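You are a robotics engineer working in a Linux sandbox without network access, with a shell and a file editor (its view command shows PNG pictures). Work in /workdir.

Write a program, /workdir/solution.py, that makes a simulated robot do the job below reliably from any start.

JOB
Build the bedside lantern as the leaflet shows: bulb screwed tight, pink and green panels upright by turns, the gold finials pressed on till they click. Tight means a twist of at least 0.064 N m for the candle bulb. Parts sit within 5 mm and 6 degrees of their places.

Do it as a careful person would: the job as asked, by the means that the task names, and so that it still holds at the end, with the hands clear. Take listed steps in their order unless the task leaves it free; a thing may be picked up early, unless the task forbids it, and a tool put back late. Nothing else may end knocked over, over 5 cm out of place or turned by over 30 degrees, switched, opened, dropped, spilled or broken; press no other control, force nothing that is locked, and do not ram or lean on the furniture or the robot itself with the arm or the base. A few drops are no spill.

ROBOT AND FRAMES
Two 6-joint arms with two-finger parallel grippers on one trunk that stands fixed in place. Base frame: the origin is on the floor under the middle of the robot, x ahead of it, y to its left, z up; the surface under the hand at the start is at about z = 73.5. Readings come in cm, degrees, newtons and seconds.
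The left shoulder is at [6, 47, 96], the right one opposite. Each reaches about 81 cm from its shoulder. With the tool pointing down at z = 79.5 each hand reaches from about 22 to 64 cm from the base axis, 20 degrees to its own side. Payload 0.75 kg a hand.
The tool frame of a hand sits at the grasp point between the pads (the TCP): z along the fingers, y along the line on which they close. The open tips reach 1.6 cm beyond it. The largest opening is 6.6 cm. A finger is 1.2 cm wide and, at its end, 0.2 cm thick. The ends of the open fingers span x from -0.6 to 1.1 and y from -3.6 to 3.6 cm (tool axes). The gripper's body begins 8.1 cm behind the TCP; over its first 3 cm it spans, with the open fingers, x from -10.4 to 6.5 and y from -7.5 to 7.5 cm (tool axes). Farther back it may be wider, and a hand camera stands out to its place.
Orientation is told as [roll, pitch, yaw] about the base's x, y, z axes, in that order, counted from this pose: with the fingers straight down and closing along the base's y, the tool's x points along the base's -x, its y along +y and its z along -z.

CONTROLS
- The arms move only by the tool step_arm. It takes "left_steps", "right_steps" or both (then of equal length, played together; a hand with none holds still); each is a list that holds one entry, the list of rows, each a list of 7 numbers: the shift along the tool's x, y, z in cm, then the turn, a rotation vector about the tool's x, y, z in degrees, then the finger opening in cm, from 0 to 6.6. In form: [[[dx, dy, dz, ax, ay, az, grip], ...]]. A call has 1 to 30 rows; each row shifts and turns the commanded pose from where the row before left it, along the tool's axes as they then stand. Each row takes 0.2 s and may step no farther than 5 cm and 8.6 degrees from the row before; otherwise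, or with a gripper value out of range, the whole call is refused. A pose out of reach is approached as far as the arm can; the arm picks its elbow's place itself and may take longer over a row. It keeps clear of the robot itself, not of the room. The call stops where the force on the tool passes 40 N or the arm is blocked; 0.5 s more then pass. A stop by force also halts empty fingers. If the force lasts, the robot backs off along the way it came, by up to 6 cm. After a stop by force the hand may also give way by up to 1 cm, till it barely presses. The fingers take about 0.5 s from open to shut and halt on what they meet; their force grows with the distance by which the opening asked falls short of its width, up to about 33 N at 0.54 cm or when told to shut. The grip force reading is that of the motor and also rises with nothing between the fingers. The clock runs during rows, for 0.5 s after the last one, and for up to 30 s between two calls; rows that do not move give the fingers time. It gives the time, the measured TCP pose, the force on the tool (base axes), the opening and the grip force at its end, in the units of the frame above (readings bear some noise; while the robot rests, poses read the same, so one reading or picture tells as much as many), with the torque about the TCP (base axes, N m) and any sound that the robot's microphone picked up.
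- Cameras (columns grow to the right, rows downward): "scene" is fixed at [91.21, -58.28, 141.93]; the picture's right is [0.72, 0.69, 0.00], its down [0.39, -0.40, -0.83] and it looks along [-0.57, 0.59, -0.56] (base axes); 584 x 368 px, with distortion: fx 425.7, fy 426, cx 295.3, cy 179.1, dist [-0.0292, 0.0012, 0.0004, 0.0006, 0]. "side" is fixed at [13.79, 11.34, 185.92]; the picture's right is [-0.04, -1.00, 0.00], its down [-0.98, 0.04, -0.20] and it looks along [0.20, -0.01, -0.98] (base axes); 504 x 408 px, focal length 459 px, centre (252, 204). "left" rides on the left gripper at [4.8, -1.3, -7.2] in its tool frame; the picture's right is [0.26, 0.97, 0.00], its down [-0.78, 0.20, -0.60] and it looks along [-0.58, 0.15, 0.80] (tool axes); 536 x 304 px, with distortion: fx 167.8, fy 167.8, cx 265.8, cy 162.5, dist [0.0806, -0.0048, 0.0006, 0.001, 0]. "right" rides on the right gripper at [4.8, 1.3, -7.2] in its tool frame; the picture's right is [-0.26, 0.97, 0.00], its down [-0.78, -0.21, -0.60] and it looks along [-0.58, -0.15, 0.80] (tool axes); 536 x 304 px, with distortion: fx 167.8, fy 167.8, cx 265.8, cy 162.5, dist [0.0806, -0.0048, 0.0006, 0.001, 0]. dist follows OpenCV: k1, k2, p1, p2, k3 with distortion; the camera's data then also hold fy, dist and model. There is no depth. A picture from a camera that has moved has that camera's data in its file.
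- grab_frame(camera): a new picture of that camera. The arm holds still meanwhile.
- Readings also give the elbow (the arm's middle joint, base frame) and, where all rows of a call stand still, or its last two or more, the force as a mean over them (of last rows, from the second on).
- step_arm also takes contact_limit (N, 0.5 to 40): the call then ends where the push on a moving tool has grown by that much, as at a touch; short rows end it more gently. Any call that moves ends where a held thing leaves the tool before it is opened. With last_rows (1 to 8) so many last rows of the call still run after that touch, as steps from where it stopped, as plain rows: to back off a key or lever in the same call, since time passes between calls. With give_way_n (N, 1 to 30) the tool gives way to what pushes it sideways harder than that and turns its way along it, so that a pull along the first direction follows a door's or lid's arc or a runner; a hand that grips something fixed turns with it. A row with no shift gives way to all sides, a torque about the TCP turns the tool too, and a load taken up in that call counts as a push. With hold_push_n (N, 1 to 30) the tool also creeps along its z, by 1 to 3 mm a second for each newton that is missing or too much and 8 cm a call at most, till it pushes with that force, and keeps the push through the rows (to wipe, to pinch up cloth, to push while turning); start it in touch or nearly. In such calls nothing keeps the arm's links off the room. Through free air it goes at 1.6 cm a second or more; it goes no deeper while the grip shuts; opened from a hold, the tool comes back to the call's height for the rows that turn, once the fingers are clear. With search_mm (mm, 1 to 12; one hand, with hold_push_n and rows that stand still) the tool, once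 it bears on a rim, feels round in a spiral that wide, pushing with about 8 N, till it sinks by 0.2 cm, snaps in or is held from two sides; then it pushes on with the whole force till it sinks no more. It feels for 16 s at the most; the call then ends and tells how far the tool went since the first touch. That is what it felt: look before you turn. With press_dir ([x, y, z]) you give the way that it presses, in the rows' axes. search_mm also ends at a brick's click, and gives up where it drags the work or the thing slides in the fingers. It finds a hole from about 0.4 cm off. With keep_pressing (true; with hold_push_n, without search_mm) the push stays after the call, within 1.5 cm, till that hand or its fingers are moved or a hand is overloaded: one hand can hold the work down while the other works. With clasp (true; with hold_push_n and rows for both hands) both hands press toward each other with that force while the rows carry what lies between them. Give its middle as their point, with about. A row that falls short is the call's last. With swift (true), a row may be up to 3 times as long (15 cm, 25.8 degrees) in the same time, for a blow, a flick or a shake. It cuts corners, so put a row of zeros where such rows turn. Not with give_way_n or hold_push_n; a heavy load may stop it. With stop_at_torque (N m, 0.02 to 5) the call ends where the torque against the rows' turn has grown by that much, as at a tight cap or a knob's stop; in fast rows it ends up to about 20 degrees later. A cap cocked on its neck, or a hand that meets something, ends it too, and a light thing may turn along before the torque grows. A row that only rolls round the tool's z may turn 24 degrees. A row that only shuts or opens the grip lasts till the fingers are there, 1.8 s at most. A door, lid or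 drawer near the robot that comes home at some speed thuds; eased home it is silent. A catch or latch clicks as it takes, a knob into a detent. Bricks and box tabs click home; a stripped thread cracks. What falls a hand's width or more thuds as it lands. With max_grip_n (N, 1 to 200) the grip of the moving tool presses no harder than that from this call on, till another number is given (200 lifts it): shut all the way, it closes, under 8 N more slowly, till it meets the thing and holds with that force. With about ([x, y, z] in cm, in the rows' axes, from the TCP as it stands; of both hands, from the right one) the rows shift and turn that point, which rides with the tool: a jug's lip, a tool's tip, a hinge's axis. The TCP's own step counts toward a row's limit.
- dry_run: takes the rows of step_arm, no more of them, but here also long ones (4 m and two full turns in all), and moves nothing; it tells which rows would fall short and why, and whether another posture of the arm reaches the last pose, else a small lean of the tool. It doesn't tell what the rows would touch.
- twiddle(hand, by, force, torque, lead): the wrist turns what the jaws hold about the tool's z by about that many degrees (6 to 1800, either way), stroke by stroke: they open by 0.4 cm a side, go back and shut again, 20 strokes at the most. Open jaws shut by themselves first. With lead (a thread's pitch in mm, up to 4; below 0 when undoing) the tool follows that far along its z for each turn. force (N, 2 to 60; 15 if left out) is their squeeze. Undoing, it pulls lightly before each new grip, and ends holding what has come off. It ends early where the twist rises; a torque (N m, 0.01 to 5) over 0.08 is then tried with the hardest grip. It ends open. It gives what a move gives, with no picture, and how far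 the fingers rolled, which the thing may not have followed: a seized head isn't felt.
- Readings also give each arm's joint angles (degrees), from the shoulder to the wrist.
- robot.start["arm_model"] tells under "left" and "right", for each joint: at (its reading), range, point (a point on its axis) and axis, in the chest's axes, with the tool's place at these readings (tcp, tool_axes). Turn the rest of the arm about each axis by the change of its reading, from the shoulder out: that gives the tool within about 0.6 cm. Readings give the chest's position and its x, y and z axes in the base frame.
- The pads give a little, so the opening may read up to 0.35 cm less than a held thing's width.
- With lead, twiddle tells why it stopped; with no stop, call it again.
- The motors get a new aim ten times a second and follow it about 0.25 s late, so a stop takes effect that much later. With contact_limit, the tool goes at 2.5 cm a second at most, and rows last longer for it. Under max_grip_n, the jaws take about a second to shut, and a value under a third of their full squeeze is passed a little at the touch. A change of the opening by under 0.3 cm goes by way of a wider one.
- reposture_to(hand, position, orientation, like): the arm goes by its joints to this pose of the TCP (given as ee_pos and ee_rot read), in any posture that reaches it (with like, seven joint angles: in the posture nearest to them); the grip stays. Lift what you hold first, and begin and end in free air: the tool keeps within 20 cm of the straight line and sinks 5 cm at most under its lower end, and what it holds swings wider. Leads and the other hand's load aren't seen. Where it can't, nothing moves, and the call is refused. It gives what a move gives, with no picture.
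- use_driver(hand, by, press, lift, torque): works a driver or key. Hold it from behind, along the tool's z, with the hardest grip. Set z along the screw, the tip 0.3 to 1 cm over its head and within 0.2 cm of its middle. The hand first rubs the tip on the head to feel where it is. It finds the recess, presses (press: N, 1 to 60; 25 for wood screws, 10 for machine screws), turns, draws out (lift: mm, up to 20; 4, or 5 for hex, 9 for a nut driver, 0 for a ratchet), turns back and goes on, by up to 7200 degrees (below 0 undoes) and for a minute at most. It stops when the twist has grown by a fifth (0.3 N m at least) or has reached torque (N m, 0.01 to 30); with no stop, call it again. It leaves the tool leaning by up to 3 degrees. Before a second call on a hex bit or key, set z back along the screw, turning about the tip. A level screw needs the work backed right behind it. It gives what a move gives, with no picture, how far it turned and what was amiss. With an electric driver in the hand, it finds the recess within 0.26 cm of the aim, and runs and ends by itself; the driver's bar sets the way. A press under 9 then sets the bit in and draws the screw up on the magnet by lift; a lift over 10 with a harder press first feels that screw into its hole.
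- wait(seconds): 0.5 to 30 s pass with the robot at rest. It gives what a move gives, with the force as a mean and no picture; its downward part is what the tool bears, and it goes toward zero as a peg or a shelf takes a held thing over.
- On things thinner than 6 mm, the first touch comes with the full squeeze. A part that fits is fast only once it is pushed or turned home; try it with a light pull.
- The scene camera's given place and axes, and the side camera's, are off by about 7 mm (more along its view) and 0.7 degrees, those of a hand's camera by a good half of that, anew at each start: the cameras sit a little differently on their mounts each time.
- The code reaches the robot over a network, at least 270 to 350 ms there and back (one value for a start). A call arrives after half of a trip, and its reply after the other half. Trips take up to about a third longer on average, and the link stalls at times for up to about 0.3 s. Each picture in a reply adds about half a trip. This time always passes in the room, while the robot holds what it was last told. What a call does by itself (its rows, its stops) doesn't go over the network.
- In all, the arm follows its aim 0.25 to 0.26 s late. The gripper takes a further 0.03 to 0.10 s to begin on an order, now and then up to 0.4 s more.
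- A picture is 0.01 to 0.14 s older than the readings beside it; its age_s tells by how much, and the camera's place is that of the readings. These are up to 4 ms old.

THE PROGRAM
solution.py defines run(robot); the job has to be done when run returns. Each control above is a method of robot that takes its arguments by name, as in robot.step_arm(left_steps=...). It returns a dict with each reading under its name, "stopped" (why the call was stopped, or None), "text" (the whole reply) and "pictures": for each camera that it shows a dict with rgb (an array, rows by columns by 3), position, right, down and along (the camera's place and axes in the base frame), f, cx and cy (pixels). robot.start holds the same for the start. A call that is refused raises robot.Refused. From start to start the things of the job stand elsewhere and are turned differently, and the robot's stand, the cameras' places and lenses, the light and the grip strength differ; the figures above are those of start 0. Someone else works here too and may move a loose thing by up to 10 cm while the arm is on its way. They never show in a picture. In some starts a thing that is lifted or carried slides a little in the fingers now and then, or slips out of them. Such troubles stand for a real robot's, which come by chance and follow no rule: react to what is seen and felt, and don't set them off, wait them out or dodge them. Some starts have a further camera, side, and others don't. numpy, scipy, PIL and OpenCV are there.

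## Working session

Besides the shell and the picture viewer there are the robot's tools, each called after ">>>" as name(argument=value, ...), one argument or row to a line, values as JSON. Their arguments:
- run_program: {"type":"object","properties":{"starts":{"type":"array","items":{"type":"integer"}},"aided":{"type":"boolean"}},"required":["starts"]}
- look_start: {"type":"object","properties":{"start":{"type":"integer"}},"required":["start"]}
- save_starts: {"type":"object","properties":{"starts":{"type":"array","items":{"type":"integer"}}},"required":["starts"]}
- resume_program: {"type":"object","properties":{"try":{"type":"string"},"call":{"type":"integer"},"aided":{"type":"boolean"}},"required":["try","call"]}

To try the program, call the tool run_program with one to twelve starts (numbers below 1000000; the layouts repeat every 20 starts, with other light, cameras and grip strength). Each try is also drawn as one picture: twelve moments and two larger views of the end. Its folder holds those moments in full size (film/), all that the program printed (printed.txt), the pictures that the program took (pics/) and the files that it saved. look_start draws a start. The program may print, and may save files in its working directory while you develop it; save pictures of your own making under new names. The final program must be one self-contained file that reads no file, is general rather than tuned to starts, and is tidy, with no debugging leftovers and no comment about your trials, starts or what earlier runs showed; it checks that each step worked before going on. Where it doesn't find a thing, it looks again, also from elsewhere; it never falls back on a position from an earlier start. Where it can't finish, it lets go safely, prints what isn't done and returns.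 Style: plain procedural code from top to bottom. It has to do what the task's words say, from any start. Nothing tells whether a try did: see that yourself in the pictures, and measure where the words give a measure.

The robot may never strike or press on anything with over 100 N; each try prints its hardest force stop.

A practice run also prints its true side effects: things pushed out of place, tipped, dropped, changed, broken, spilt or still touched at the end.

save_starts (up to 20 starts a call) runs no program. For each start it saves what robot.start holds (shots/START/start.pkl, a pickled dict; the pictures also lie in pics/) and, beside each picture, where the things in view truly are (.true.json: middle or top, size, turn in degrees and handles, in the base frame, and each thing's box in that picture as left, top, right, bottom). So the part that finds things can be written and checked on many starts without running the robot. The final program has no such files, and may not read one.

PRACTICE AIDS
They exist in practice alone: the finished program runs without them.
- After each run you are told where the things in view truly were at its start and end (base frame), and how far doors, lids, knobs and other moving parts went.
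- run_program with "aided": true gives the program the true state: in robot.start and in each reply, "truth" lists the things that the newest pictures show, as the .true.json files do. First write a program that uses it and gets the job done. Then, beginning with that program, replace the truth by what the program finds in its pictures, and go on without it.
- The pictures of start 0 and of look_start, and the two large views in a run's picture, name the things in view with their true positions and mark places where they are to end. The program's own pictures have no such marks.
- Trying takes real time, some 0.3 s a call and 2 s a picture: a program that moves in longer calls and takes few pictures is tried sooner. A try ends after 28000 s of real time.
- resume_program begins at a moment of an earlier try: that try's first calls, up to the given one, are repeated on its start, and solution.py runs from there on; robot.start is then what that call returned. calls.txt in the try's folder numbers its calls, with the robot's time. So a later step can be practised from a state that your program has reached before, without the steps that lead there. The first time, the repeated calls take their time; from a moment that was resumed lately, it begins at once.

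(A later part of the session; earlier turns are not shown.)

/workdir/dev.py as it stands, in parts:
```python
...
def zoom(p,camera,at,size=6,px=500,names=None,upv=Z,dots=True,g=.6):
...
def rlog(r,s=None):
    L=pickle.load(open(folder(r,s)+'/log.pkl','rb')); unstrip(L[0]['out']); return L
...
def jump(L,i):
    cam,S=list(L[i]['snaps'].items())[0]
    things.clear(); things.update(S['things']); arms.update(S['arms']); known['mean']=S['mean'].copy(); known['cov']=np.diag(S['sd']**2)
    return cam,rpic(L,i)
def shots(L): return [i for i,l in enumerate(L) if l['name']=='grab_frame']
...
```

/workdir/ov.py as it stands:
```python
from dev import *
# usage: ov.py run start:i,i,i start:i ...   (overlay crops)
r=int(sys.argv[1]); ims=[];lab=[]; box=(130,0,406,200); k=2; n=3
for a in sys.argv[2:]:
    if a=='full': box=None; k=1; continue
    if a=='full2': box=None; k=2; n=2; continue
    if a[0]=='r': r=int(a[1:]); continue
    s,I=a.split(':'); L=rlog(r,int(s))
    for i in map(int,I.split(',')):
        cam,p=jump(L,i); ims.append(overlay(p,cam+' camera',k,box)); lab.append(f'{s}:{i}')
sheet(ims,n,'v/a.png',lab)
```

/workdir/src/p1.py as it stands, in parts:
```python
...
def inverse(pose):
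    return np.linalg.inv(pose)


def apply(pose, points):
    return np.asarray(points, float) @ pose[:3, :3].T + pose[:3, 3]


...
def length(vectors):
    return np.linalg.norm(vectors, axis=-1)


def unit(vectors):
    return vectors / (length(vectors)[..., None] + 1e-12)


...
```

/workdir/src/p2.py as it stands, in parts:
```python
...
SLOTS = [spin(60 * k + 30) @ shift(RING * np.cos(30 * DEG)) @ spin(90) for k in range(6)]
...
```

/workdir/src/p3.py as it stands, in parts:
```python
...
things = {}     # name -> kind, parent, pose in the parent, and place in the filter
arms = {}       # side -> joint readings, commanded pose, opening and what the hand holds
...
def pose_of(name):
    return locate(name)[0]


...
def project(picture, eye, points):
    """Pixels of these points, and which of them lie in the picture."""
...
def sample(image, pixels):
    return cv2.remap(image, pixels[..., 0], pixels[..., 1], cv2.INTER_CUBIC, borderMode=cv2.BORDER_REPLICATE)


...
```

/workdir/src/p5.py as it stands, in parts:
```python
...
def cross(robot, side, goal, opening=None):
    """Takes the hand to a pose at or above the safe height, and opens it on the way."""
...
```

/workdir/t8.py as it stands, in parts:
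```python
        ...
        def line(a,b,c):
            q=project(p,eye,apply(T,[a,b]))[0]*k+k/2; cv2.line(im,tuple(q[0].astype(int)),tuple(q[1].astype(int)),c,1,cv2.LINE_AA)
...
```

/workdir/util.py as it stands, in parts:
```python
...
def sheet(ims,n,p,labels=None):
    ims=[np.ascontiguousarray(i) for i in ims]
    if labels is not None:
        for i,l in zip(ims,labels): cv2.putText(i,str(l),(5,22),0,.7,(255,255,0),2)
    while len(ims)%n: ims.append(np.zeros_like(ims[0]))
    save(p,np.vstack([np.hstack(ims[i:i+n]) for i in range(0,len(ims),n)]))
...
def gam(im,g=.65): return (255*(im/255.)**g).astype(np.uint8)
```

```bash
cd /workdir && for s in 0 18 3; do echo "== $s"; grep -v " find " runs/011_start$s/notes.txt | cut -c1-150 | awk '/plan .* post/{exit} {print}' | grep -v "inspect\|CHECK" | head -42; done
```

```text
== 0
[25 40s] missing ['finial 6']
[47 106s] missing ['finial 6']
[47 106s] plan 0.38 left bulb  28.00
[53 121s] at bulb [-0.13 -0.17 -0.12]
[54 123s] opening 3.31
[56 125s] held [-0.05 -0.02  0.03 -0.48  0.16  0.78]
[59 131s] again 0.71 [-0.09 -0.01  0.18 -1.39  0.18  1.82]
[63 137s] again 0.72 [-0.13  0.02 -0.32 -0.43 17.42 -0.6 ]
[63 137s] hover [0.14 1.46 2.51] 15.41 [-0.13  0.02 -0.32 -0.43 17.42 -0.6 ]
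[65 142s] again 0.51 [-0.    0.02 -0.27  0.08 25.91 -2.17]
[65 142s] hover [0.05 0.33 1.8 ] 1.10 [-0.15  0.02 -0.33 -0.23 17.82 -0.46]
[67 145s] again 0.55 [-0.09  0.03 -0.38 -1.01 10.72  2.24]
[67 145s] hover [0.   0.04 1.87] 1.45 [-0.16  0.03 -0.36 -0.18 16.26 -0.18]
[69 147s] again 0.63 [-0.27  0.01 -0.43 -0.01 13.36 -0.99]
[69 147s] mouth [-0.    0.13  0.53] 0.20 [-3.9  4.   2.6]
[71 150s] again 0.56 [-0.33 -0.01 -0.13 -0.28 13.91 -0.24]
[71 150s] bottom [-0.03 -0.05 -0.32] 0.41 [-3.7  3.1  3.9]
[73 152s] again 0.31 [ 0.02 -0.05  0.45  1.01 -0.88  0.07]
[73 152s] TROUBLE the bulb isn't where it was
[82 167s] gone bulb 55.42 0.08
[82 167s] missing ['bulb', 'finial 6']
[104 211s] missing ['bulb', 'finial 6']
[104 211s] TROUBLE no bulb could be put in its place
[112 234s] missing ['bulb']
[134 275s] missing ['bulb']
[134 275s] TROUBLE no bulb could be put in its place
[142 292s] missing ['bulb']
[164 333s] missing ['bulb']
[164 333s] TROUBLE no bulb could be put in its place
[172 350s] missing ['bulb']
[194 391s] missing ['bulb']
[194 391s] TROUBLE no bulb could be put in its place
[202 408s] missing ['bulb']
[202 408s] end [False, False, False, False, False, False, False, False, False, False, False, False, False, False, False, False, False, False, False, F
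[203 416s] cpu 105.70
== 18
[24 40s] missing ['bulb', 'post 6', 'pink 3']
[46 107s] missing ['bulb', 'pink 3']
[46 107s] TROUBLE no bulb could be put in its place
[54 134s] missing ['pink 3']
[76 178s] missing ['pink 3']
[76 178s] plan 0.23 right bulb  28.00
[81 199s] again 0.46 [ 0.54  0.37 -0.    0.    0.   -1.79]
[83 201s] again 0.58 [ 0.49  0.44 -0.01  0.    0.   -0.65]
[83 201s] at bulb [-0.06 -0.08 -0.1 ]
[84 204s] opening 3.33
[86 206s] held [-0.01  0.04  0.02 -0.48 -2.1   1.2 ]
[93 218s] again 0.68 [-0.22 -0.03  0.02 -1.27  9.37  3.05]
[93 218s] hover [-0.12  0.01  1.85] 0.59 [-0.01  0.01  0.1  -0.32 -2.05  1.94]
[95 221s] mouth [0.02 0.07 0.55] 0.24 [1.  2.4 4.1]
[97 223s] bottom [ 0.01  0.03 -0.13] 0.38 [-3.  -3.3  8.4]
[101 229s] placed bulb [ 0.    0.03 -0.15] 0.40
[107 240s] at bulb [ 0.2  -0.02 -0.27]
[109 242s] at bulb [0.14 0.07 0.19]
[110 245s] opening 3.29
[112 253s] stroke 239.32 [0.07, -0.1, 0.05] [-1.1 -3.9  0.9] 3.29
[116 264s] bulb [ 0.    0.04 -0.4 ] 1.04 [38.8  -0.14] 24.46
[118 268s] opening 3.33
[120 278s] stroke 239.99 [-0.13, -0.03, 0.01] [-1.1 -1.9 -0.1] 3.28
[124 289s] bulb [-0.01  0.05 -0.58] 1.18 [38.23 -0.03] 16.87
[126 293s] opening 3.24
[128 301s] stroke 239.78 [-0.08, 0.06, -0.02] [ 1.2  1.3 -0.6] 3.23
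[132 312s] bulb [-0.02  0.05 -0.78] 1.27 [37.78 -0.05] 15.91
[134 316s] opening 3.20
[136 324s] stroke 239.67 [-0.19, -0.07, 0.0] [2.  2.  0.3] 3.19
[140 336s] bulb [-0.02  0.05 -0.98] 1.30 [37.33  0.02] 13.00
[142 339s] opening 3.15
[144 346s] step_arm ['stopped in row 20 (right hand): the torque grew by the amount asked; the commanded pose is now the measured one']
[145 347s] stroke 152.74 [-0.02, 0.09, -0.16] [ 8.7 12.   0.6] 3.16
[148 353s] bulb [-0.02  0.06 -1.11] 1.25 [36.99 -0.06] 10.45
[150 357s] opening 3.31
[152 360s] step_arm ['stopped in row 3 (right hand): the torque grew by the amount asked; the commanded pose is now the measured one']
[153 361s] stroke 3.25 [0.09, 0.02, -0.17] [ 6.1  7.4 -0.6] 3.30
[156 363s] bulb [-0.03  0.05 -1.1 ] 1.36 [36.51  0.06] 2.53
== 3
[24 38s] missing ['pink 3']
[46 100s] missing ['pink 3']
[46 100s] plan 0.06 right bulb  15.00
[53 122s] again 0.50 [ 0.07  0.34 -0.06  0.    0.    2.36]
[53 122s] at bulb [-0.1  -0.15 -0.1 ]
[54 125s] opening 3.34
[56 126s] held [ 0.   -0.07 -0.03  0.03 -0.65 -0.01]
[63 138s] again 0.54 [-0.06 -0.1  -0.09 -1.67  6.59  3.1 ]
[63 138s] hover [-0.63 -0.18  2.09] 8.25 [-0.06 -0.1  -0.09 -1.67  6.59  3.1 ]
[65 141s] again 0.48 [-0.14 -0.15 -0.03 -2.73 15.26  6.57]
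[65 141s] hover [-0.02  0.03  1.8 ] 0.43 [-0.09 -0.11 -0.08 -1.65  6.62  3.75]
[67 144s] mouth [-0.06  0.01  0.26] 0.15 [0.3 1.1 3.3]
[69 146s] again 0.80 [-0.11 -0.12  0.02 -1.6  12.05  5.75]
[69 146s] bottom [-0.37 -0.05 -0.05] 5.20 [-5.8 -8.5 14.2]
[73 152s] placed bulb [-0.36 -0.05 -0.08] 4.35
[77 161s] again 0.74 [ 0.13  0.15 -0.33  0.37 -3.32  0.22]
[79 163s] at bulb [-0.07  0.03  0.46]
[81 165s] at bulb [-0.08  0.09  0.33]
[83 167s] at bulb [-0.02  0.03  0.19]
[84 169s] opening 3.32
[86 180s] stroke 239.44 [0.13, -0.2, 0.03] [-5.8 -9.3  0.4] 3.32
[90 191s] bulb [-0.2   0.14 -0.41] 1.28 [36.58 -0.08] 30.91
[92 194s] opening 3.33
[94 202s] stroke 239.33 [0.1, -0.1, 0.05] [-4.1 -6.3 -0.1] 3.33
[98 213s] bulb [-0.2   0.13 -0.59] 1.17 [36.18 -0.08] 28.44
[100 217s] opening 3.35
[102 225s] stroke 239.82 [0.1, -0.05, 0.04] [0.1 0.  0. ] 3.34
[106 236s] bulb [-0.2   0.13 -0.77] 0.99 [35.9 -0.1] 27.72
[108 240s] opening 3.32
[110 247s] stroke 239.74 [0.05, -0.1, 0.03] [-2.7 -5.5 -0.2] 3.34
[114 259s] bulb [-0.19  0.12 -0.95] 0.93 [35.63 -0.09] 25.26
[116 262s] opening 3.29
[118 269s] step_arm ['stopped in row 21 (right hand): the torque grew by the amount asked; the commanded pose is now the measured one']
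[119 270s] stroke 162.77 [-0.06, -0.06, -0.14] [ 7.4 13.9  0.3] 3.29
[122 277s] bulb [-0.19  0.11 -1.06] 0.71 [35.29 -0.05] 7.75
[124 281s] opening 3.38
[126 283s] step_arm ['stopped in row 2 (right hand): the torque grew by the amount asked; the commanded pose is now the measured one']
[127 284s] stroke 1.73 [-0.15, 0.07, -0.11] [-0.2 -1.5 -1. ] 3.34
[130 287s] bulb [-0.17  0.1  -1.06] 0.51 [35.26 -0.07] 7.64
```

```bash
cd /workdir && python ov.py 11 0:56,59,63,65,69,73 3:63,65,69
```

```text
(no output)
```

View /workdir/v/a.png

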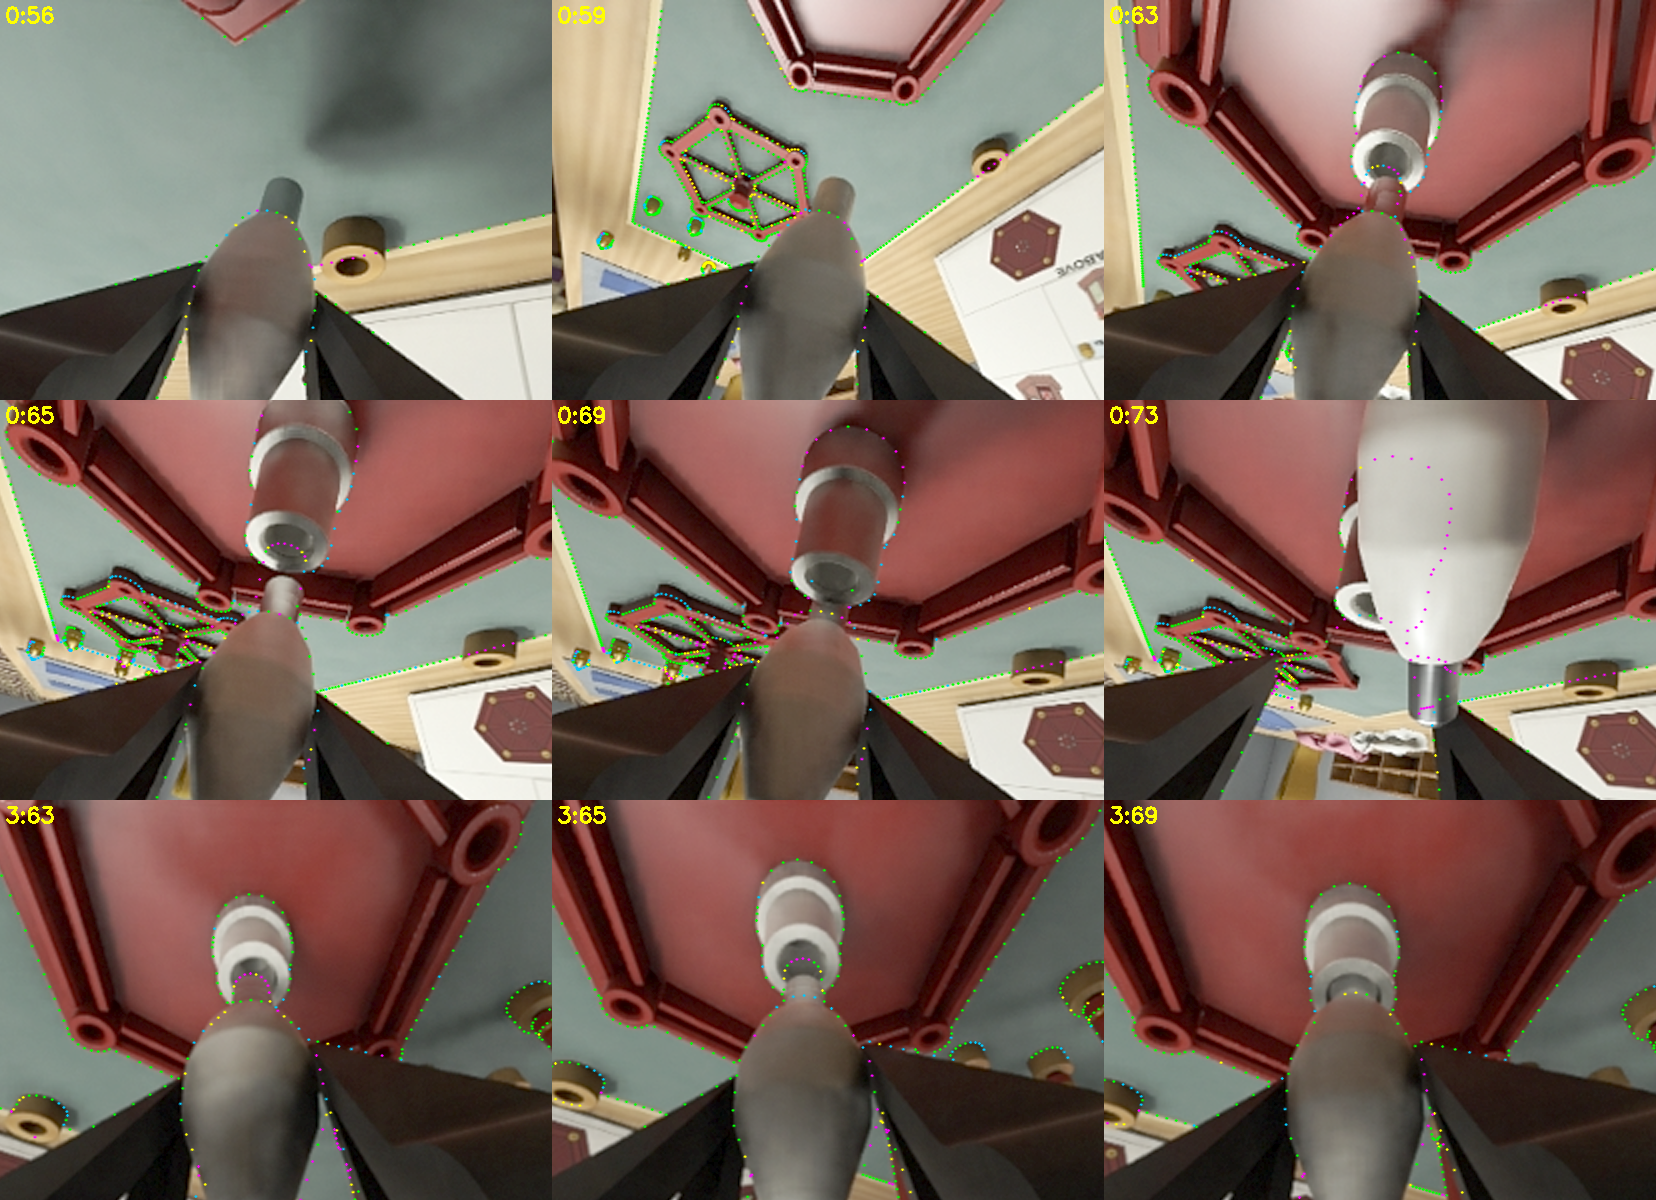

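```bash
cd /workdir && s=13; grep -v " find " runs/011_start$s/notes.txt | cut -c1-150 | awk '/plan .* post/{f=1} f{print}' | grep -v "CHECK\|inspect\| at \|opening" | head -60; grep -v " find " runs/011_start$s/notes.txt | grep -B12 -m1 TROUBLE | cut -c1-150
```

```text
[127 294s] plan 0.13 left post 1  10.00
[136 308s] held [-0.08  0.03  0.02  0.13 -0.15 -0.33]
[139 314s] again 0.58 [-0.09  0.07  0.06 -0.12 -1.32 -1.01]
[143 320s] hover [0.11 0.06 2.88] 0.52 [-0.11  0.05  0.07 -0.27 -1.55 -0.99]
[145 322s] mouth [ 0.22 -0.11  1.34] 0.68 [ 0.5 -0.7  2.8]
[147 325s] bottom [ 0.44 -0.11 -0.1 ] 0.96 [ 3.3 -7.3 11.2]
[151 330s] placed post 1 [ 0.43 -0.1  -0.1 ] 1.75
[151 330s] plan 0.13 left post 2  10.00
[160 342s] held [-0.05  0.03  0.01  0.22  0.98 -0.2 ]
[163 349s] again 0.60 [-0.07  0.05  0.02  0.24  0.86 -0.43]
[167 355s] hover [-0.04 -0.07  2.5 ] 0.23 [-0.03  0.05 -0.01  0.1   0.78 -0.16]
[169 357s] mouth [0.05 0.02 1.09] 0.27 [ 0.1 -0.3  3.1]
[171 360s] bottom [ 0.2   0.19 -0.06] 0.31 [ 2.  -3.5 12.9]
[175 364s] placed post 2 [ 0.16  0.21 -0.07] 0.43
[175 364s] plan 0.11 left post 3  0.00
[184 377s] held [-0.01  0.02 -0.01  0.47  0.28  0.17]
[191 388s] hover [-0.04  0.01  2.54] 0.32 [-0.04  0.04 -0.03  0.39 -0.52  0.28]
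[193 391s] mouth [ 0.07 -0.08  1.1 ] 0.79 [-0.7  0.9  1.1]
[195 393s] bottom [ 0.14 -0.11 -0.08] 1.20 [-2.9  4.8  9.2]
[199 398s] placed post 3 [ 0.14 -0.11 -0.07] 1.29
[199 398s] plan 0.11 left post 4  0.00
[208 410s] held [-0.03  0.02 -0.06  0.07  0.05 -0.06]
[215 422s] hover [-0.08 -0.18  2.67] 0.25 [-0.    0.04 -0.16 -0.11 -0.32 -0.11]
[217 425s] mouth [-0.02 -0.02  1.06] 0.14 [-0.6 -0.5  2.7]
[219 427s] bottom [-0.03  0.18  0.09] 0.20 [-1.4  5.8 11.2]
[223 432s] placed post 4 [-0.03  0.16  0.07] 1.29
[223 432s] plan 0.11 left post 5  0.00
[232 444s] held [-0.04  0.02 -0.06  0.62 -0.69  0.11]
[239 455s] hover [-0.1   0.01  2.83] 0.38 [-0.03  0.03 -0.09  0.54 -1.    0.25]
[241 458s] mouth [-0.04  0.    0.95] 0.08 [-2.1  3.7  0.2]
[243 460s] bottom [-0.3  -0.36  0.01] 0.68 [ 2.3 -3.  14.1]
[247 465s] placed post 5 [-0.24 -0.36 -0.02] 1.34
[247 465s] plan 0.11 left post 6  0.00
[256 477s] held [-0.04  0.02 -0.03 -0.47 -0.96  0.14]
[263 489s] hover [-0.01 -0.15  2.67] 0.14 [-0.01  0.04 -0.09 -0.58 -1.05  0.15]
[265 491s] mouth [-0.54  0.12  2.03] 0.51 [ 1.6 -0.5 15.4]
[267 493s] hover [ 0.31 -0.16  2.47] 0.77 [-0.08  0.04 -0.11 -0.68 -0.14  0.24]
[269 495s] hover [ 0.3  -0.12  2.51] 0.78 [-0.07  0.05 -0.12 -0.74 -0.05  0.31]
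[271 497s] hover [0.08 0.06 2.66] 0.13 [-0.08  0.05 -0.1  -0.74  0.12  0.34]
[273 500s] mouth [-0.59  0.19  2.01] 0.51 [ 1.1 -1.3 15. ]
[275 502s] hover [0.01 0.05 2.7 ] 0.38 [-0.15  0.05 -0.11 -0.58  1.35  0.18]
[277 504s] mouth [-0.59  0.2   1.95] 0.77 [ 1.5 -2.5 13.5]
[279 506s] hover [-0.15  0.15  2.79] 0.37 [-0.25  0.05 -0.07 -0.6   2.05  0.18]
[281 509s] mouth [ 0.22 -0.03  1.27] 1.12 [ 0.7 -0.7  2.7]
[283 511s] bottom [-0.61  0.26 -0.1 ] 0.53 [ 1.9 -4.1 11. ]
[285 514s] again 0.42 [ 0.    0.05 -0.49 -2.75  0.04 -0.05]
[287 517s] placed post 6 [-0.6   0.25 -0.15] 2.01
[287 517s] plan 0.29 left post 6  0.00
[291 522s] again 0.32 [ 0.01  0.02 -0.09 -2.16  0.5  -0.  ]
[291 522s] TROUBLE the post 6 isn't where it was
[300 536s] gone post 6 30.27 0.06
[300 536s] missing ['post 6']
[322 577s] missing ['post 6']
[322 577s] TROUBLE no post could be put in its place
[330 597s] missing ['post 6']
[352 638s] missing ['post 6']
[352 638s] TROUBLE no post could be put in its place
[360 658s] missing ['post 6']
[382 699s] missing ['post 6']
[382 699s] TROUBLE no post could be put in its place
[281 509s] mouth [ 0.22 -0.03  1.27] 1.12 [ 0.7 -0.7  2.7]
[283 511s] inspect post 6 30/0.63 base 59/0.96
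[283 511s] bottom [-0.61  0.26 -0.1 ] 0.53 [ 1.9 -4.1 11. ]
[285 514s] inspect post 6 24/0.43 base 63/0.84
[285 514s] again 0.42 [ 0.    0.05 -0.49 -2.75  0.04 -0.05]
[287 517s] inspect post 6 6/0.00 base 76/0.89
[287 517s] placed post 6 [-0.6   0.25 -0.15] 2.01
[287 517s] CHECKPOINT
[287 517s] plan 0.29 left post 6  0.00
[289 520s] inspect post 6 1/0.00
[291 522s] inspect post 6 10/0.10
[291 522s] again 0.32 [ 0.01  0.02 -0.09 -2.16  0.5  -0.  ]
[291 522s] TROUBLE the post 6 isn't where it was
```

```bash
cd /workdir && s=16; grep -v " find " runs/011_start$s/notes.txt | cut -c1-150 | awk '/plan .* pink/{f=1} f{print}' | grep -v "CHECK" | head -48
```

```text
[259 465s] plan 0.93 left pink 1  0.00
[261 469s] inspect pink 1 12/0.88
[263 472s] inspect pink 1 17/0.79
[265 474s] inspect pink 1 23/0.96
[265 474s] at pink 1 [ 0.09 -0.04  0.  ]
[266 476s] opening 0.42
[268 478s] inspect pink 1 21/0.88
[268 478s] held [-0.    0.02 -0.02 -0.42  0.07 -0.22]
[271 486s] inspect pink 1 12/0.75 base 66/1.00
[273 490s] inspect pink 1 10/0.79 base 68/0.90
[275 493s] inspect pink 1 3/0.33 base 77/0.96
[275 493s] hover [ 0.08 -0.07  2.08] 0.06 [-0.    0.02 -0.02 -0.48  0.02 -0.36]
[277 495s] inspect pink 1 4/0.74 base 64/0.97
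[277 495s] mouth [-0.88 -0.71  1.53] 0.76 [ 1.4 -6.7 13.8]
[279 498s] inspect pink 1 3/0.33 base 79/0.95
[279 498s] hover [-0.53 -0.27  1.9 ] 0.16 [-0.    0.02 -0.01 -0.49 -0.01 -0.41]
[281 499s] inspect pink 1 3/0.30 base 78/0.94
[281 499s] hover [-0.42 -0.24  1.98] 0.38 [-0.    0.02 -0.02 -0.49  0.01 -0.36]
[283 501s] inspect pink 1 3/0.30 base 78/0.91
[283 501s] hover [-0.3  -0.02  2.23] 0.31 [-0.    0.02 -0.04 -0.48  0.03 -0.3 ]
[285 503s] inspect pink 1 3/0.34 base 78/0.94
[285 503s] hover [-0.21 -0.13  2.22] 0.28 [-0.    0.02 -0.02 -0.49  0.04 -0.34]
[287 506s] inspect pink 1 4/0.74 base 81/0.96
[287 506s] mouth [-0.45 -0.69  1.55] 1.02 [ 1.4 -6.2 14.9]
[289 508s] inspect pink 1 3/0.39 base 77/0.95
[289 508s] hover [-0.06 -0.03  1.82] 0.22 [-0.01  0.01 -0.02 -0.48  0.04  0.15]
[291 510s] inspect pink 1 2/0.48 base 79/0.96
[291 510s] mouth [-0.18 -0.51  1.6 ] 0.86 [ 1.  -6.9 13.1]
[293 512s] inspect pink 1 3/0.32 base 77/0.94
[293 512s] hover [-0.18  0.04  1.94] 0.34 [-0.    0.01 -0.02 -0.47  0.08  0.19]
[295 515s] inspect pink 1 2/0.48 base 78/0.95
[295 515s] mouth [-0.19 -0.44  1.57] 0.74 [ 0.  -1.8 10.5]
[297 517s] inspect pink 1 4/0.36 base 78/0.96
[297 517s] hover [0.02 0.04 2.07] 0.06 [-0.01  0.01 -0.04 -0.47 -0.04  0.08]
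[299 520s] inspect pink 1 3/0.38 base 80/0.93
[299 520s] mouth [-0.61 -0.46  1.43] 0.47 [ 2.  -5.4 12.3]
[299 520s] TROUBLE the pink 1 doesn't go into its place
[308 534s] missing []
[310 538s] inspect pink 1 11/0.78 base 66/1.00
[312 542s] inspect pink 1 8/0.84 base 67/0.89
[314 544s] inspect pink 1 4/0.67 base 80/0.94
[314 544s] hover [-0.22  0.11  2.22] 0.34 [-0.11  0.01 -0.17 -0.54 -1.03 -0.47]
[316 546s] inspect pink 1 5/0.38 base 82/0.96
[316 546s] mouth [-0.48 -0.63  1.52] 0.96 [ 0.6 -5.  13.1]
[318 549s] inspect pink 1 4/0.58 base 79/0.95
[318 549s] hover [-0.4   0.13  1.81] 0.50 [-0.11  0.   -0.15 -0.56 -1.08 -0.58]
[320 550s] inspect pink 1 3/0.45 base 78/0.95
[320 550s] hover [-0.25 -0.06  2.01] 0.23 [-0.11  0.   -0.16 -0.55 -1.06 -0.55]
```

```bash
cd /workdir && python - <<'E'
from dev import *
L=rlog(11,16); ims=[]
for i in (268,275,277,289,291,297):
    cam,p=jump(L,i); n=arms[cam]['held']
    ims.append(zoom(p,cam+' camera',pose_of(n)[:3,3],11,520,upv=-pose_of(cam)[:3,0],g=.5))
sheet(ims,3,'v/a.png')
E
```

```text
(no output)
```

View /workdir/v/a.png

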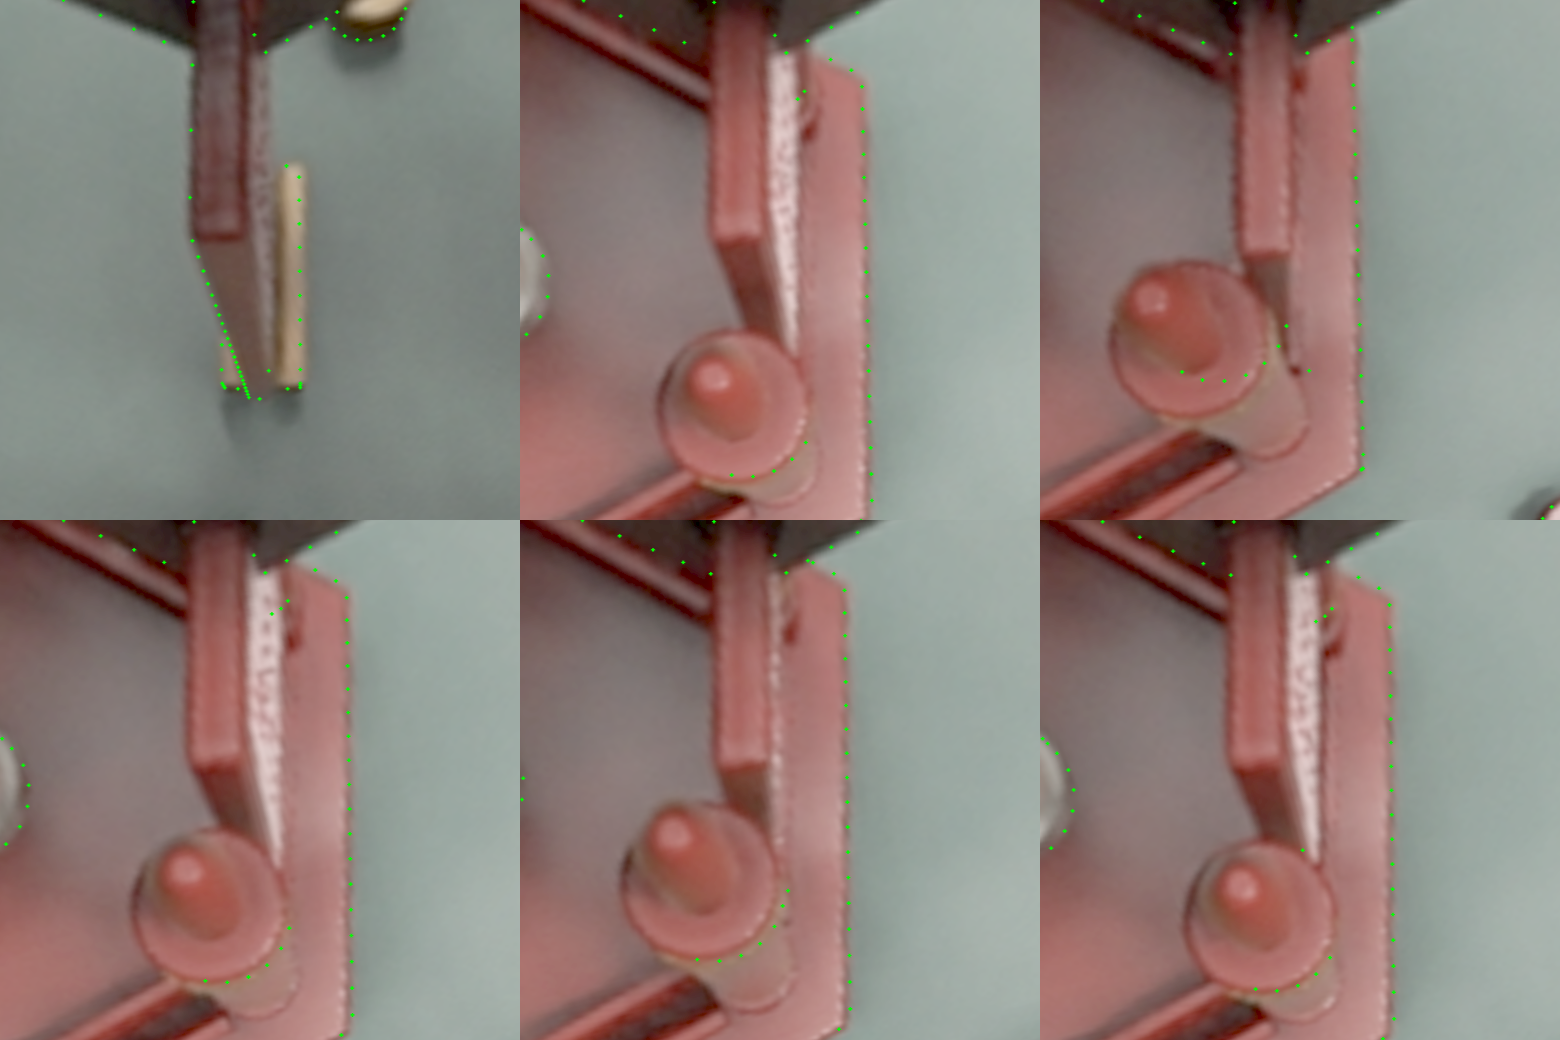

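```bash
cd /workdir && python - <<'E'
import re,glob
for s in (3,7,9,16,18):
    cur=None; out=[]
    for l in open(f'runs/011_start{s}/notes.txt'):
        if ' plan ' in l: 
            if out: print('   ',' '.join(out)); out=[]
            cur=l.split()[4:]; 
            if cur[1] in('pink','green'): print(s,cur)
        if cur and cur[1] in('pink','green'):
            v=re.findall(r'\[([-\d. ]+)\]',l.split(']',1)[1]) if ']' in l else []
            if ' hover ' in l: h=[float(x) for x in v[0].split()]; st=v[1].split(); i=l.split()[0][1:]
            if ' mouth ' in l: m=[float(x) for x in v[0].split()]; out.append('%s%s(%.0f,%.0f)'%('+' if m[2]<.95 else '-',i,h[0]*10,h[1]*10))
    if out: print('   ',' '.join(out))
E
python - <<'E'
from dev import *
ims=[]
for s,i in ((16,None),(3,None),(9,None)):
    L=rlog(11,s); S=[i for i in shots(L) if 'snaps' in L[i]]
    # pictures while the bulb is handled: close to the empty base
    best=[]
    for i in S[20:70]:
        cam,p=jump(L,i)
        if 'base' not in things or any(things[n]['parent']=='base' and 'post' in n for n in things): continue
        eye=pose_of(cam+' camera')
        for k,sl in enumerate(SLOTS):
            W=apply(pose_of('base')@sl,[[3,0,3.4],[-3,0,3.4]]); px,ins=project(p,eye,W)
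            if ins.all() and (px[:,1]<150).all(): best.append((abs(apply(inverse(pose_of('base')@sl),eye[:3,3])[1])*3+length(W[0]-eye[:3,3]),i,k))
    for _,i,k in sorted(best)[:2]:
        cam,p=jump(L,i); T=pose_of('base')@SLOTS[k]; U,V=np.meshgrid(np.linspace(-5.5,5.5,770),np.linspace(-2,2,280))
        im=gam(sample(p['rgb'],project(p,pose_of(cam+' camera'),apply(T,np.dstack([U,V,0*U+3.4])))[0]),.45).copy()
        for y in(-.21,.21): cv2.line(im,(0,int(140+70*y)),(60,int(140+70*y)),(0,255,0)); cv2.line(im,(360,int(140+70*y)),(400,int(140+70*y)),(0,255,0))
        for x in(-2.93,2.93): cv2.line(im,(int(385+70*x),125),(int(385+70*x),155),(0,255,0))
        print(s,i,k,apply(inverse(T),pose_of(cam+' camera')[:3,3])); ims.append(im)
sheet(ims,2,'v/a.png')
E
```

```text
3 ['left', 'pink', '1', 'relay', '0.00']
    -326(-0,0) -330(-1,1) -334(1,2) -338(1,-0) -342(1,-0) -346(-0,-0) -350(1,-1) -354(2,0) -393(2,2) -397(-0,2) +401(-1,1)
3 ['right', 'pink', '1', '10.00']
    -428(-0,1) -434(-0,-2) +440(-2,-0)
3 ['right', 'pink', '1', '0.00']
    -464(1,-0) +503(0,-2)
3 ['left', 'pink', '3', 'relay', '0.00']
    +528(0,-1)
3 ['right', 'pink', '3', '10.00']
    -565(0,-2)
7 ['left', 'pink', '2', 'relay', '0.00']
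    -304(2,-0) +308(-0,1)
7 ['right', 'pink', '2', '0.00']
    +335(2,0)
7 ['left', 'pink', '1', '10.00']
    -362(2,1) -366(-0,-1) -376(1,-0) -380(1,-1) +451(-0,-2)
7 ['left', 'pink', '1', '10.00']
9 ['left', 'pink', '2', 'relay', '10.00']
    -360(0,0) -366(-0,-0) -370(1,0) -374(1,-1) -378(2,0) -382(0,1) -423(2,1) -474(1,-1) -484(2,-0) -529(-1,2) -535(2,0) -584(-0,-0) -590(-0,1) -600(0,0)
16 ['left', 'pink', '1', '0.00']
    -275(1,-1) -285(-2,-1) -289(-1,-0) -293(-2,0) -297(0,0) -314(-2,1) -322(-2,-0) -326(-2,-0) -330(-1,2) -334(1,1) -338(0,0) -355(2,0) -363(-2,1) -367(-2,1) -371(-0,1) -375(0,0) -379(-1,-0) +402(-1,1)
16 ['left', 'pink', '3', '0.00']
    +426(0,0)
16 ['left', 'pink', '2', '0.00']
    +450(-1,-1)
16 ['left', 'green', '1', '0.00']
    +474(0,2)
16 ['left', 'green', '2', '0.00']
    -500(-0,-2) -504(2,-0) -508(2,-1) -514(1,-1) -518(-1,-1) -537(1,-0) -541(-1,1) -545(0,2) -551(-1,-0) -555(1,1) -559(1,1) -563(2,0)
18 ['left', 'pink', '2', 'relay', '10.00']
    -368(-1,2) +372(-0,1)
18 ['left', 'pink', '1', 'relay', '0.00']
    -396(-1,1) -400(-0,-0) -404(0,-1) -408(0,-1) -416(1,-0) -447(-2,2) -468(2,-1) -472(-1,-1) -499(-1,-2) -505(0,-0) -513(-0,1) -519(-1,-0)
16 82 2 [ 5.25  6.02 16.96]
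16 67 2 [ 5.01  5.93 17.85]
3 122 4 [ 4.29  4.56 15.21]
3 56 5 [-16.56  -1.77  13.48]
9 133 0 [13.2   3.26 18.19]
9 131 0 [13.05  3.23 21.44]
```

View /workdir/v/a.png

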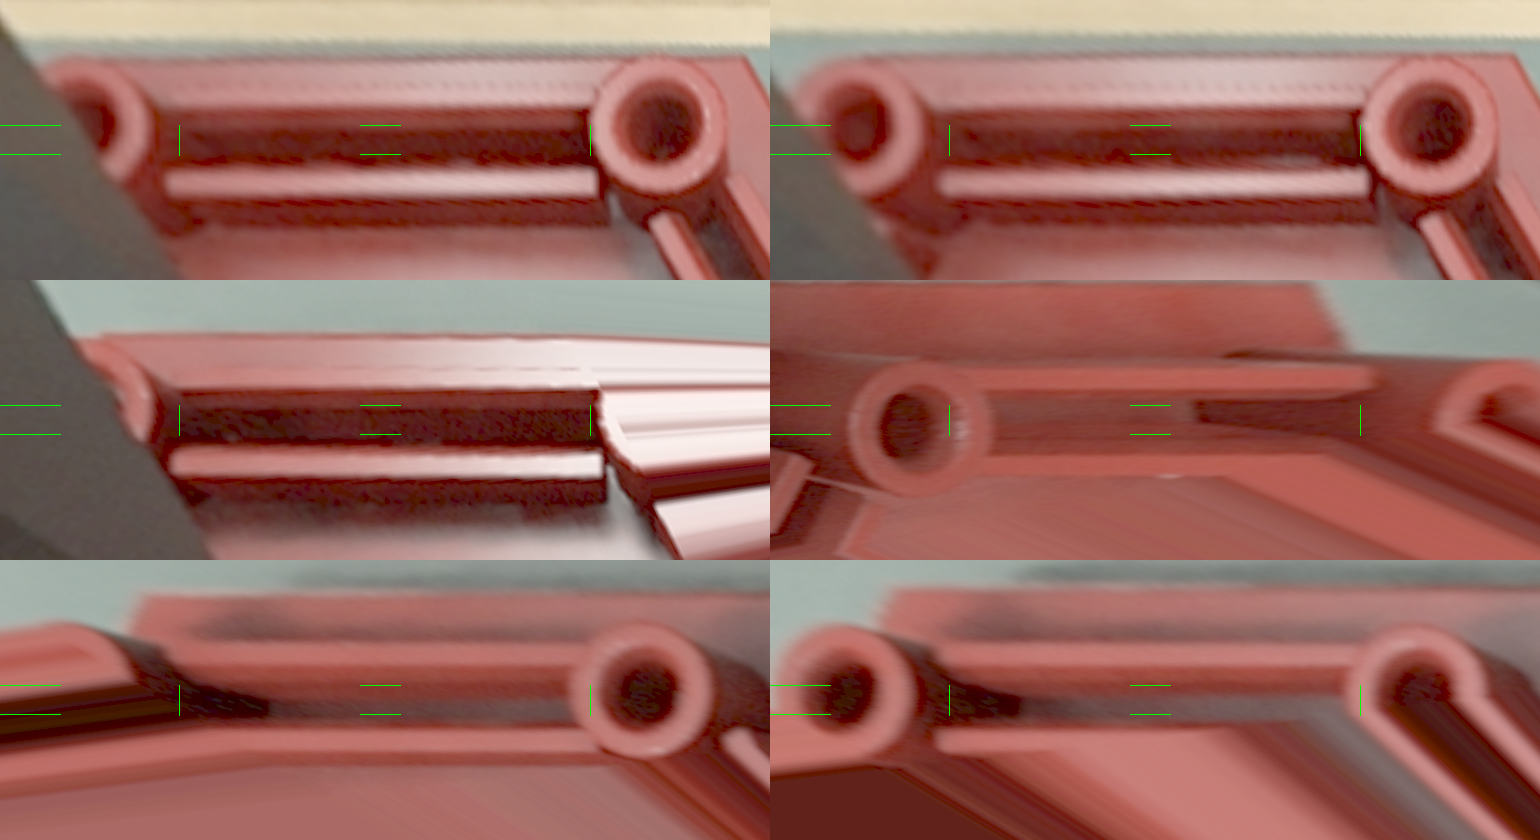

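```bash
cd /workdir && cat >> dev.py <<'E'
def wire(p,camera,at,size,px,segs,upv,g=.5):
    im=zoom(p,camera,at,size,px,None,upv,False,g); eye=pose_of(camera); a=np.array(at)-eye[:3,3]; D=length(a); a=a/D; r=unit(np.cross(a,upv)); dn=np.cross(a,r)
    for col,W in segs:
        W=np.array(W)-eye[:3,3]; W=W/(W@a)[:,None]*D; u=np.c_[W@r,W@dn]/size*px+px/2-.5
        cv2.polylines(im,[(u*8).astype(np.int32)],False,col,1,cv2.LINE_AA,3)
    return im
def panel_wire(n):
    T=pose_of(n); return [((0,255,0),apply(T,[[-2.93,y,13.5],[-2.93,y,0],[2.93,y,0],[2.93,y,13.5],[-2.93,y,13.5]])) for y in(-.21,.21)]
E
python - <<'E'
from dev import *
ims=[];lab=[]
for s,I in ((16,(268,271,275,402,417,426)),(9,(353,356,360,378,529,600))):
  L=rlog(11,s)
  for i in I:
    i=max(k for k in shots(L) if k<=i)
    cam,p=jump(L,i); n=arms[cam]['held']; segs=panel_wire(n)
    for sl in SLOTS: segs+=[((0,255,255),apply(pose_of('base')@sl,[[-3,y,3.4],[3,y,3.4]])) for y in(-.45,.45)]
    ims.append(wire(p,cam+' camera',apply(pose_of(n),[0,0,2]),9,400,segs,-pose_of(cam)[:3,0])); lab.append(f'{s}:{i}')
sheet(ims,4,'v/a.png',lab)
E
```

```text
(no output)
```

View /workdir/v/a.png

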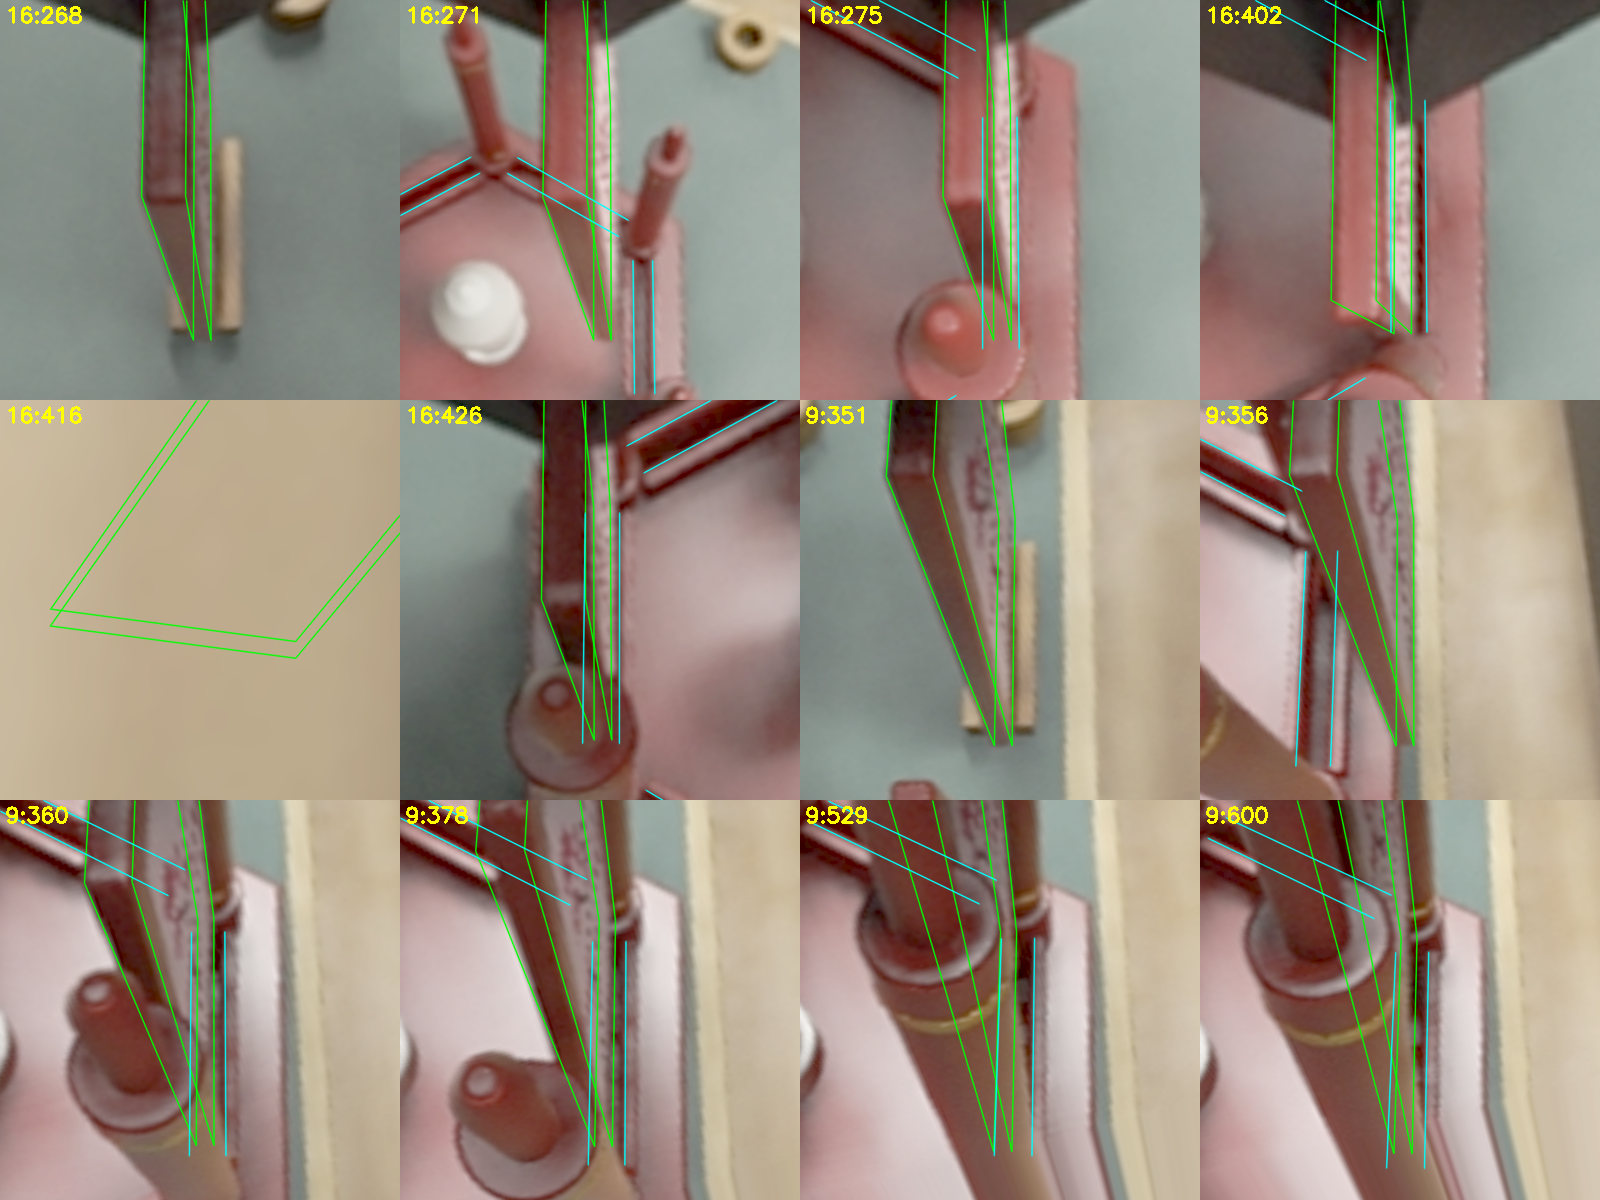

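```bash
cd /workdir && python - <<'E'
import re,glob
for s in (3,7,9,18):
    cur=None; out=[]
    for l in open(f'runs/011_start{s}/notes.txt'):
        if ' plan ' in l: 
            if out: print('   ',' '.join(out[:9])); out=[]
            cur=l.split()[4:]; 
            if cur[1] in('pink','green'): print(s,cur)
        if cur and cur[1] in('pink','green'):
            v=re.findall(r'\[([-\d. ]+)\]',l.split(']',1)[1]) if ']' in l else []
            if ' mouth ' in l: m=[float(x) for x in v[0].split()]; out.append('%s(%.0f,%.0f,%.0f|%.0fN)'%(l.split()[0][1:],m[0]*10,m[1]*10,m[2]*10,float(v[1].split()[2])))
    if out: print('   ',' '.join(out[:9]))
E
python - <<'E'
from dev import *
ims=[];lab=[]
for s,I in ((9,(360,362,370,372)),(3,(326,328,338,340)),(18,(396,398,400,402))):
  L=rlog(11,s)
  for i in I:
    i=max(k for k in shots(L) if k<=i)
    cam,p=jump(L,i); n=arms[cam]['held']; segs=panel_wire(n)
    for sl in SLOTS: segs+=[((0,255,255),apply(pose_of('base')@sl,[[-3,y,3.4],[3,y,3.4]])) for y in(-.45,.45)]
    ims.append(wire(p,cam+' camera',apply(pose_of(n),[0,0,3]),11,400,segs,-pose_of(cam)[:3,0])); lab.append(f'{s}:{i}')
sheet(ims,4,'v/a.png',lab)
E
```

```text
3 ['left', 'pink', '1', 'relay', '0.00']
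    328(-0,9,19|19N) 332(0,8,19|19N) 336(2,7,18|19N) 340(2,7,18|19N) 344(1,8,18|19N) 348(2,7,18|19N) 352(0,7,18|19N) 356(3,6,18|19N) 395(2,7,19|19N)
3 ['right', 'pink', '1', '10.00']
    430(10,1,19|14N) 436(-12,2,20|16N) 442(1,1,5|4N)
3 ['right', 'pink', '1', '0.00']
    466(-16,6,19|22N) 505(1,2,5|10N)
3 ['left', 'pink', '3', 'relay', '0.00']
    530(1,1,7|3N)
3 ['right', 'pink', '3', '10.00']
    567(5,-0,12|10N)
7 ['left', 'pink', '2', 'relay', '0.00']
    306(3,5,19|13N) 310(1,-0,9|3N)
7 ['right', 'pink', '2', '0.00']
    337(2,1,6|3N)
7 ['left', 'pink', '1', '10.00']
    364(-6,-1,18|14N) 368(8,2,16|14N) 378(-0,1,12|9N) 382(4,2,13|8N) 453(1,2,6|3N)
7 ['left', 'pink', '1', '10.00']
9 ['left', 'pink', '2', 'relay', '10.00']
    362(7,-0,19|13N) 368(7,2,18|14N) 372(7,2,18|14N) 376(6,2,18|14N) 380(7,1,18|13N) 384(5,1,19|13N) 425(4,1,24|16N) 476(6,-0,25|18N) 486(9,2,22|20N)
18 ['left', 'pink', '2', 'relay', '10.00']
    370(0,-0,10|3N) 374(3,-0,9|1N)
18 ['left', 'pink', '1', 'relay', '0.00']
    398(2,5,14|8N) 402(2,6,14|13N) 406(1,6,14|12N) 410(7,3,17|15N) 418(8,3,15|10N) 449(12,1,16|14N) 470(20,-2,17|13N) 474(5,-1,11|5N) 501(2,-1,10|8N)
```

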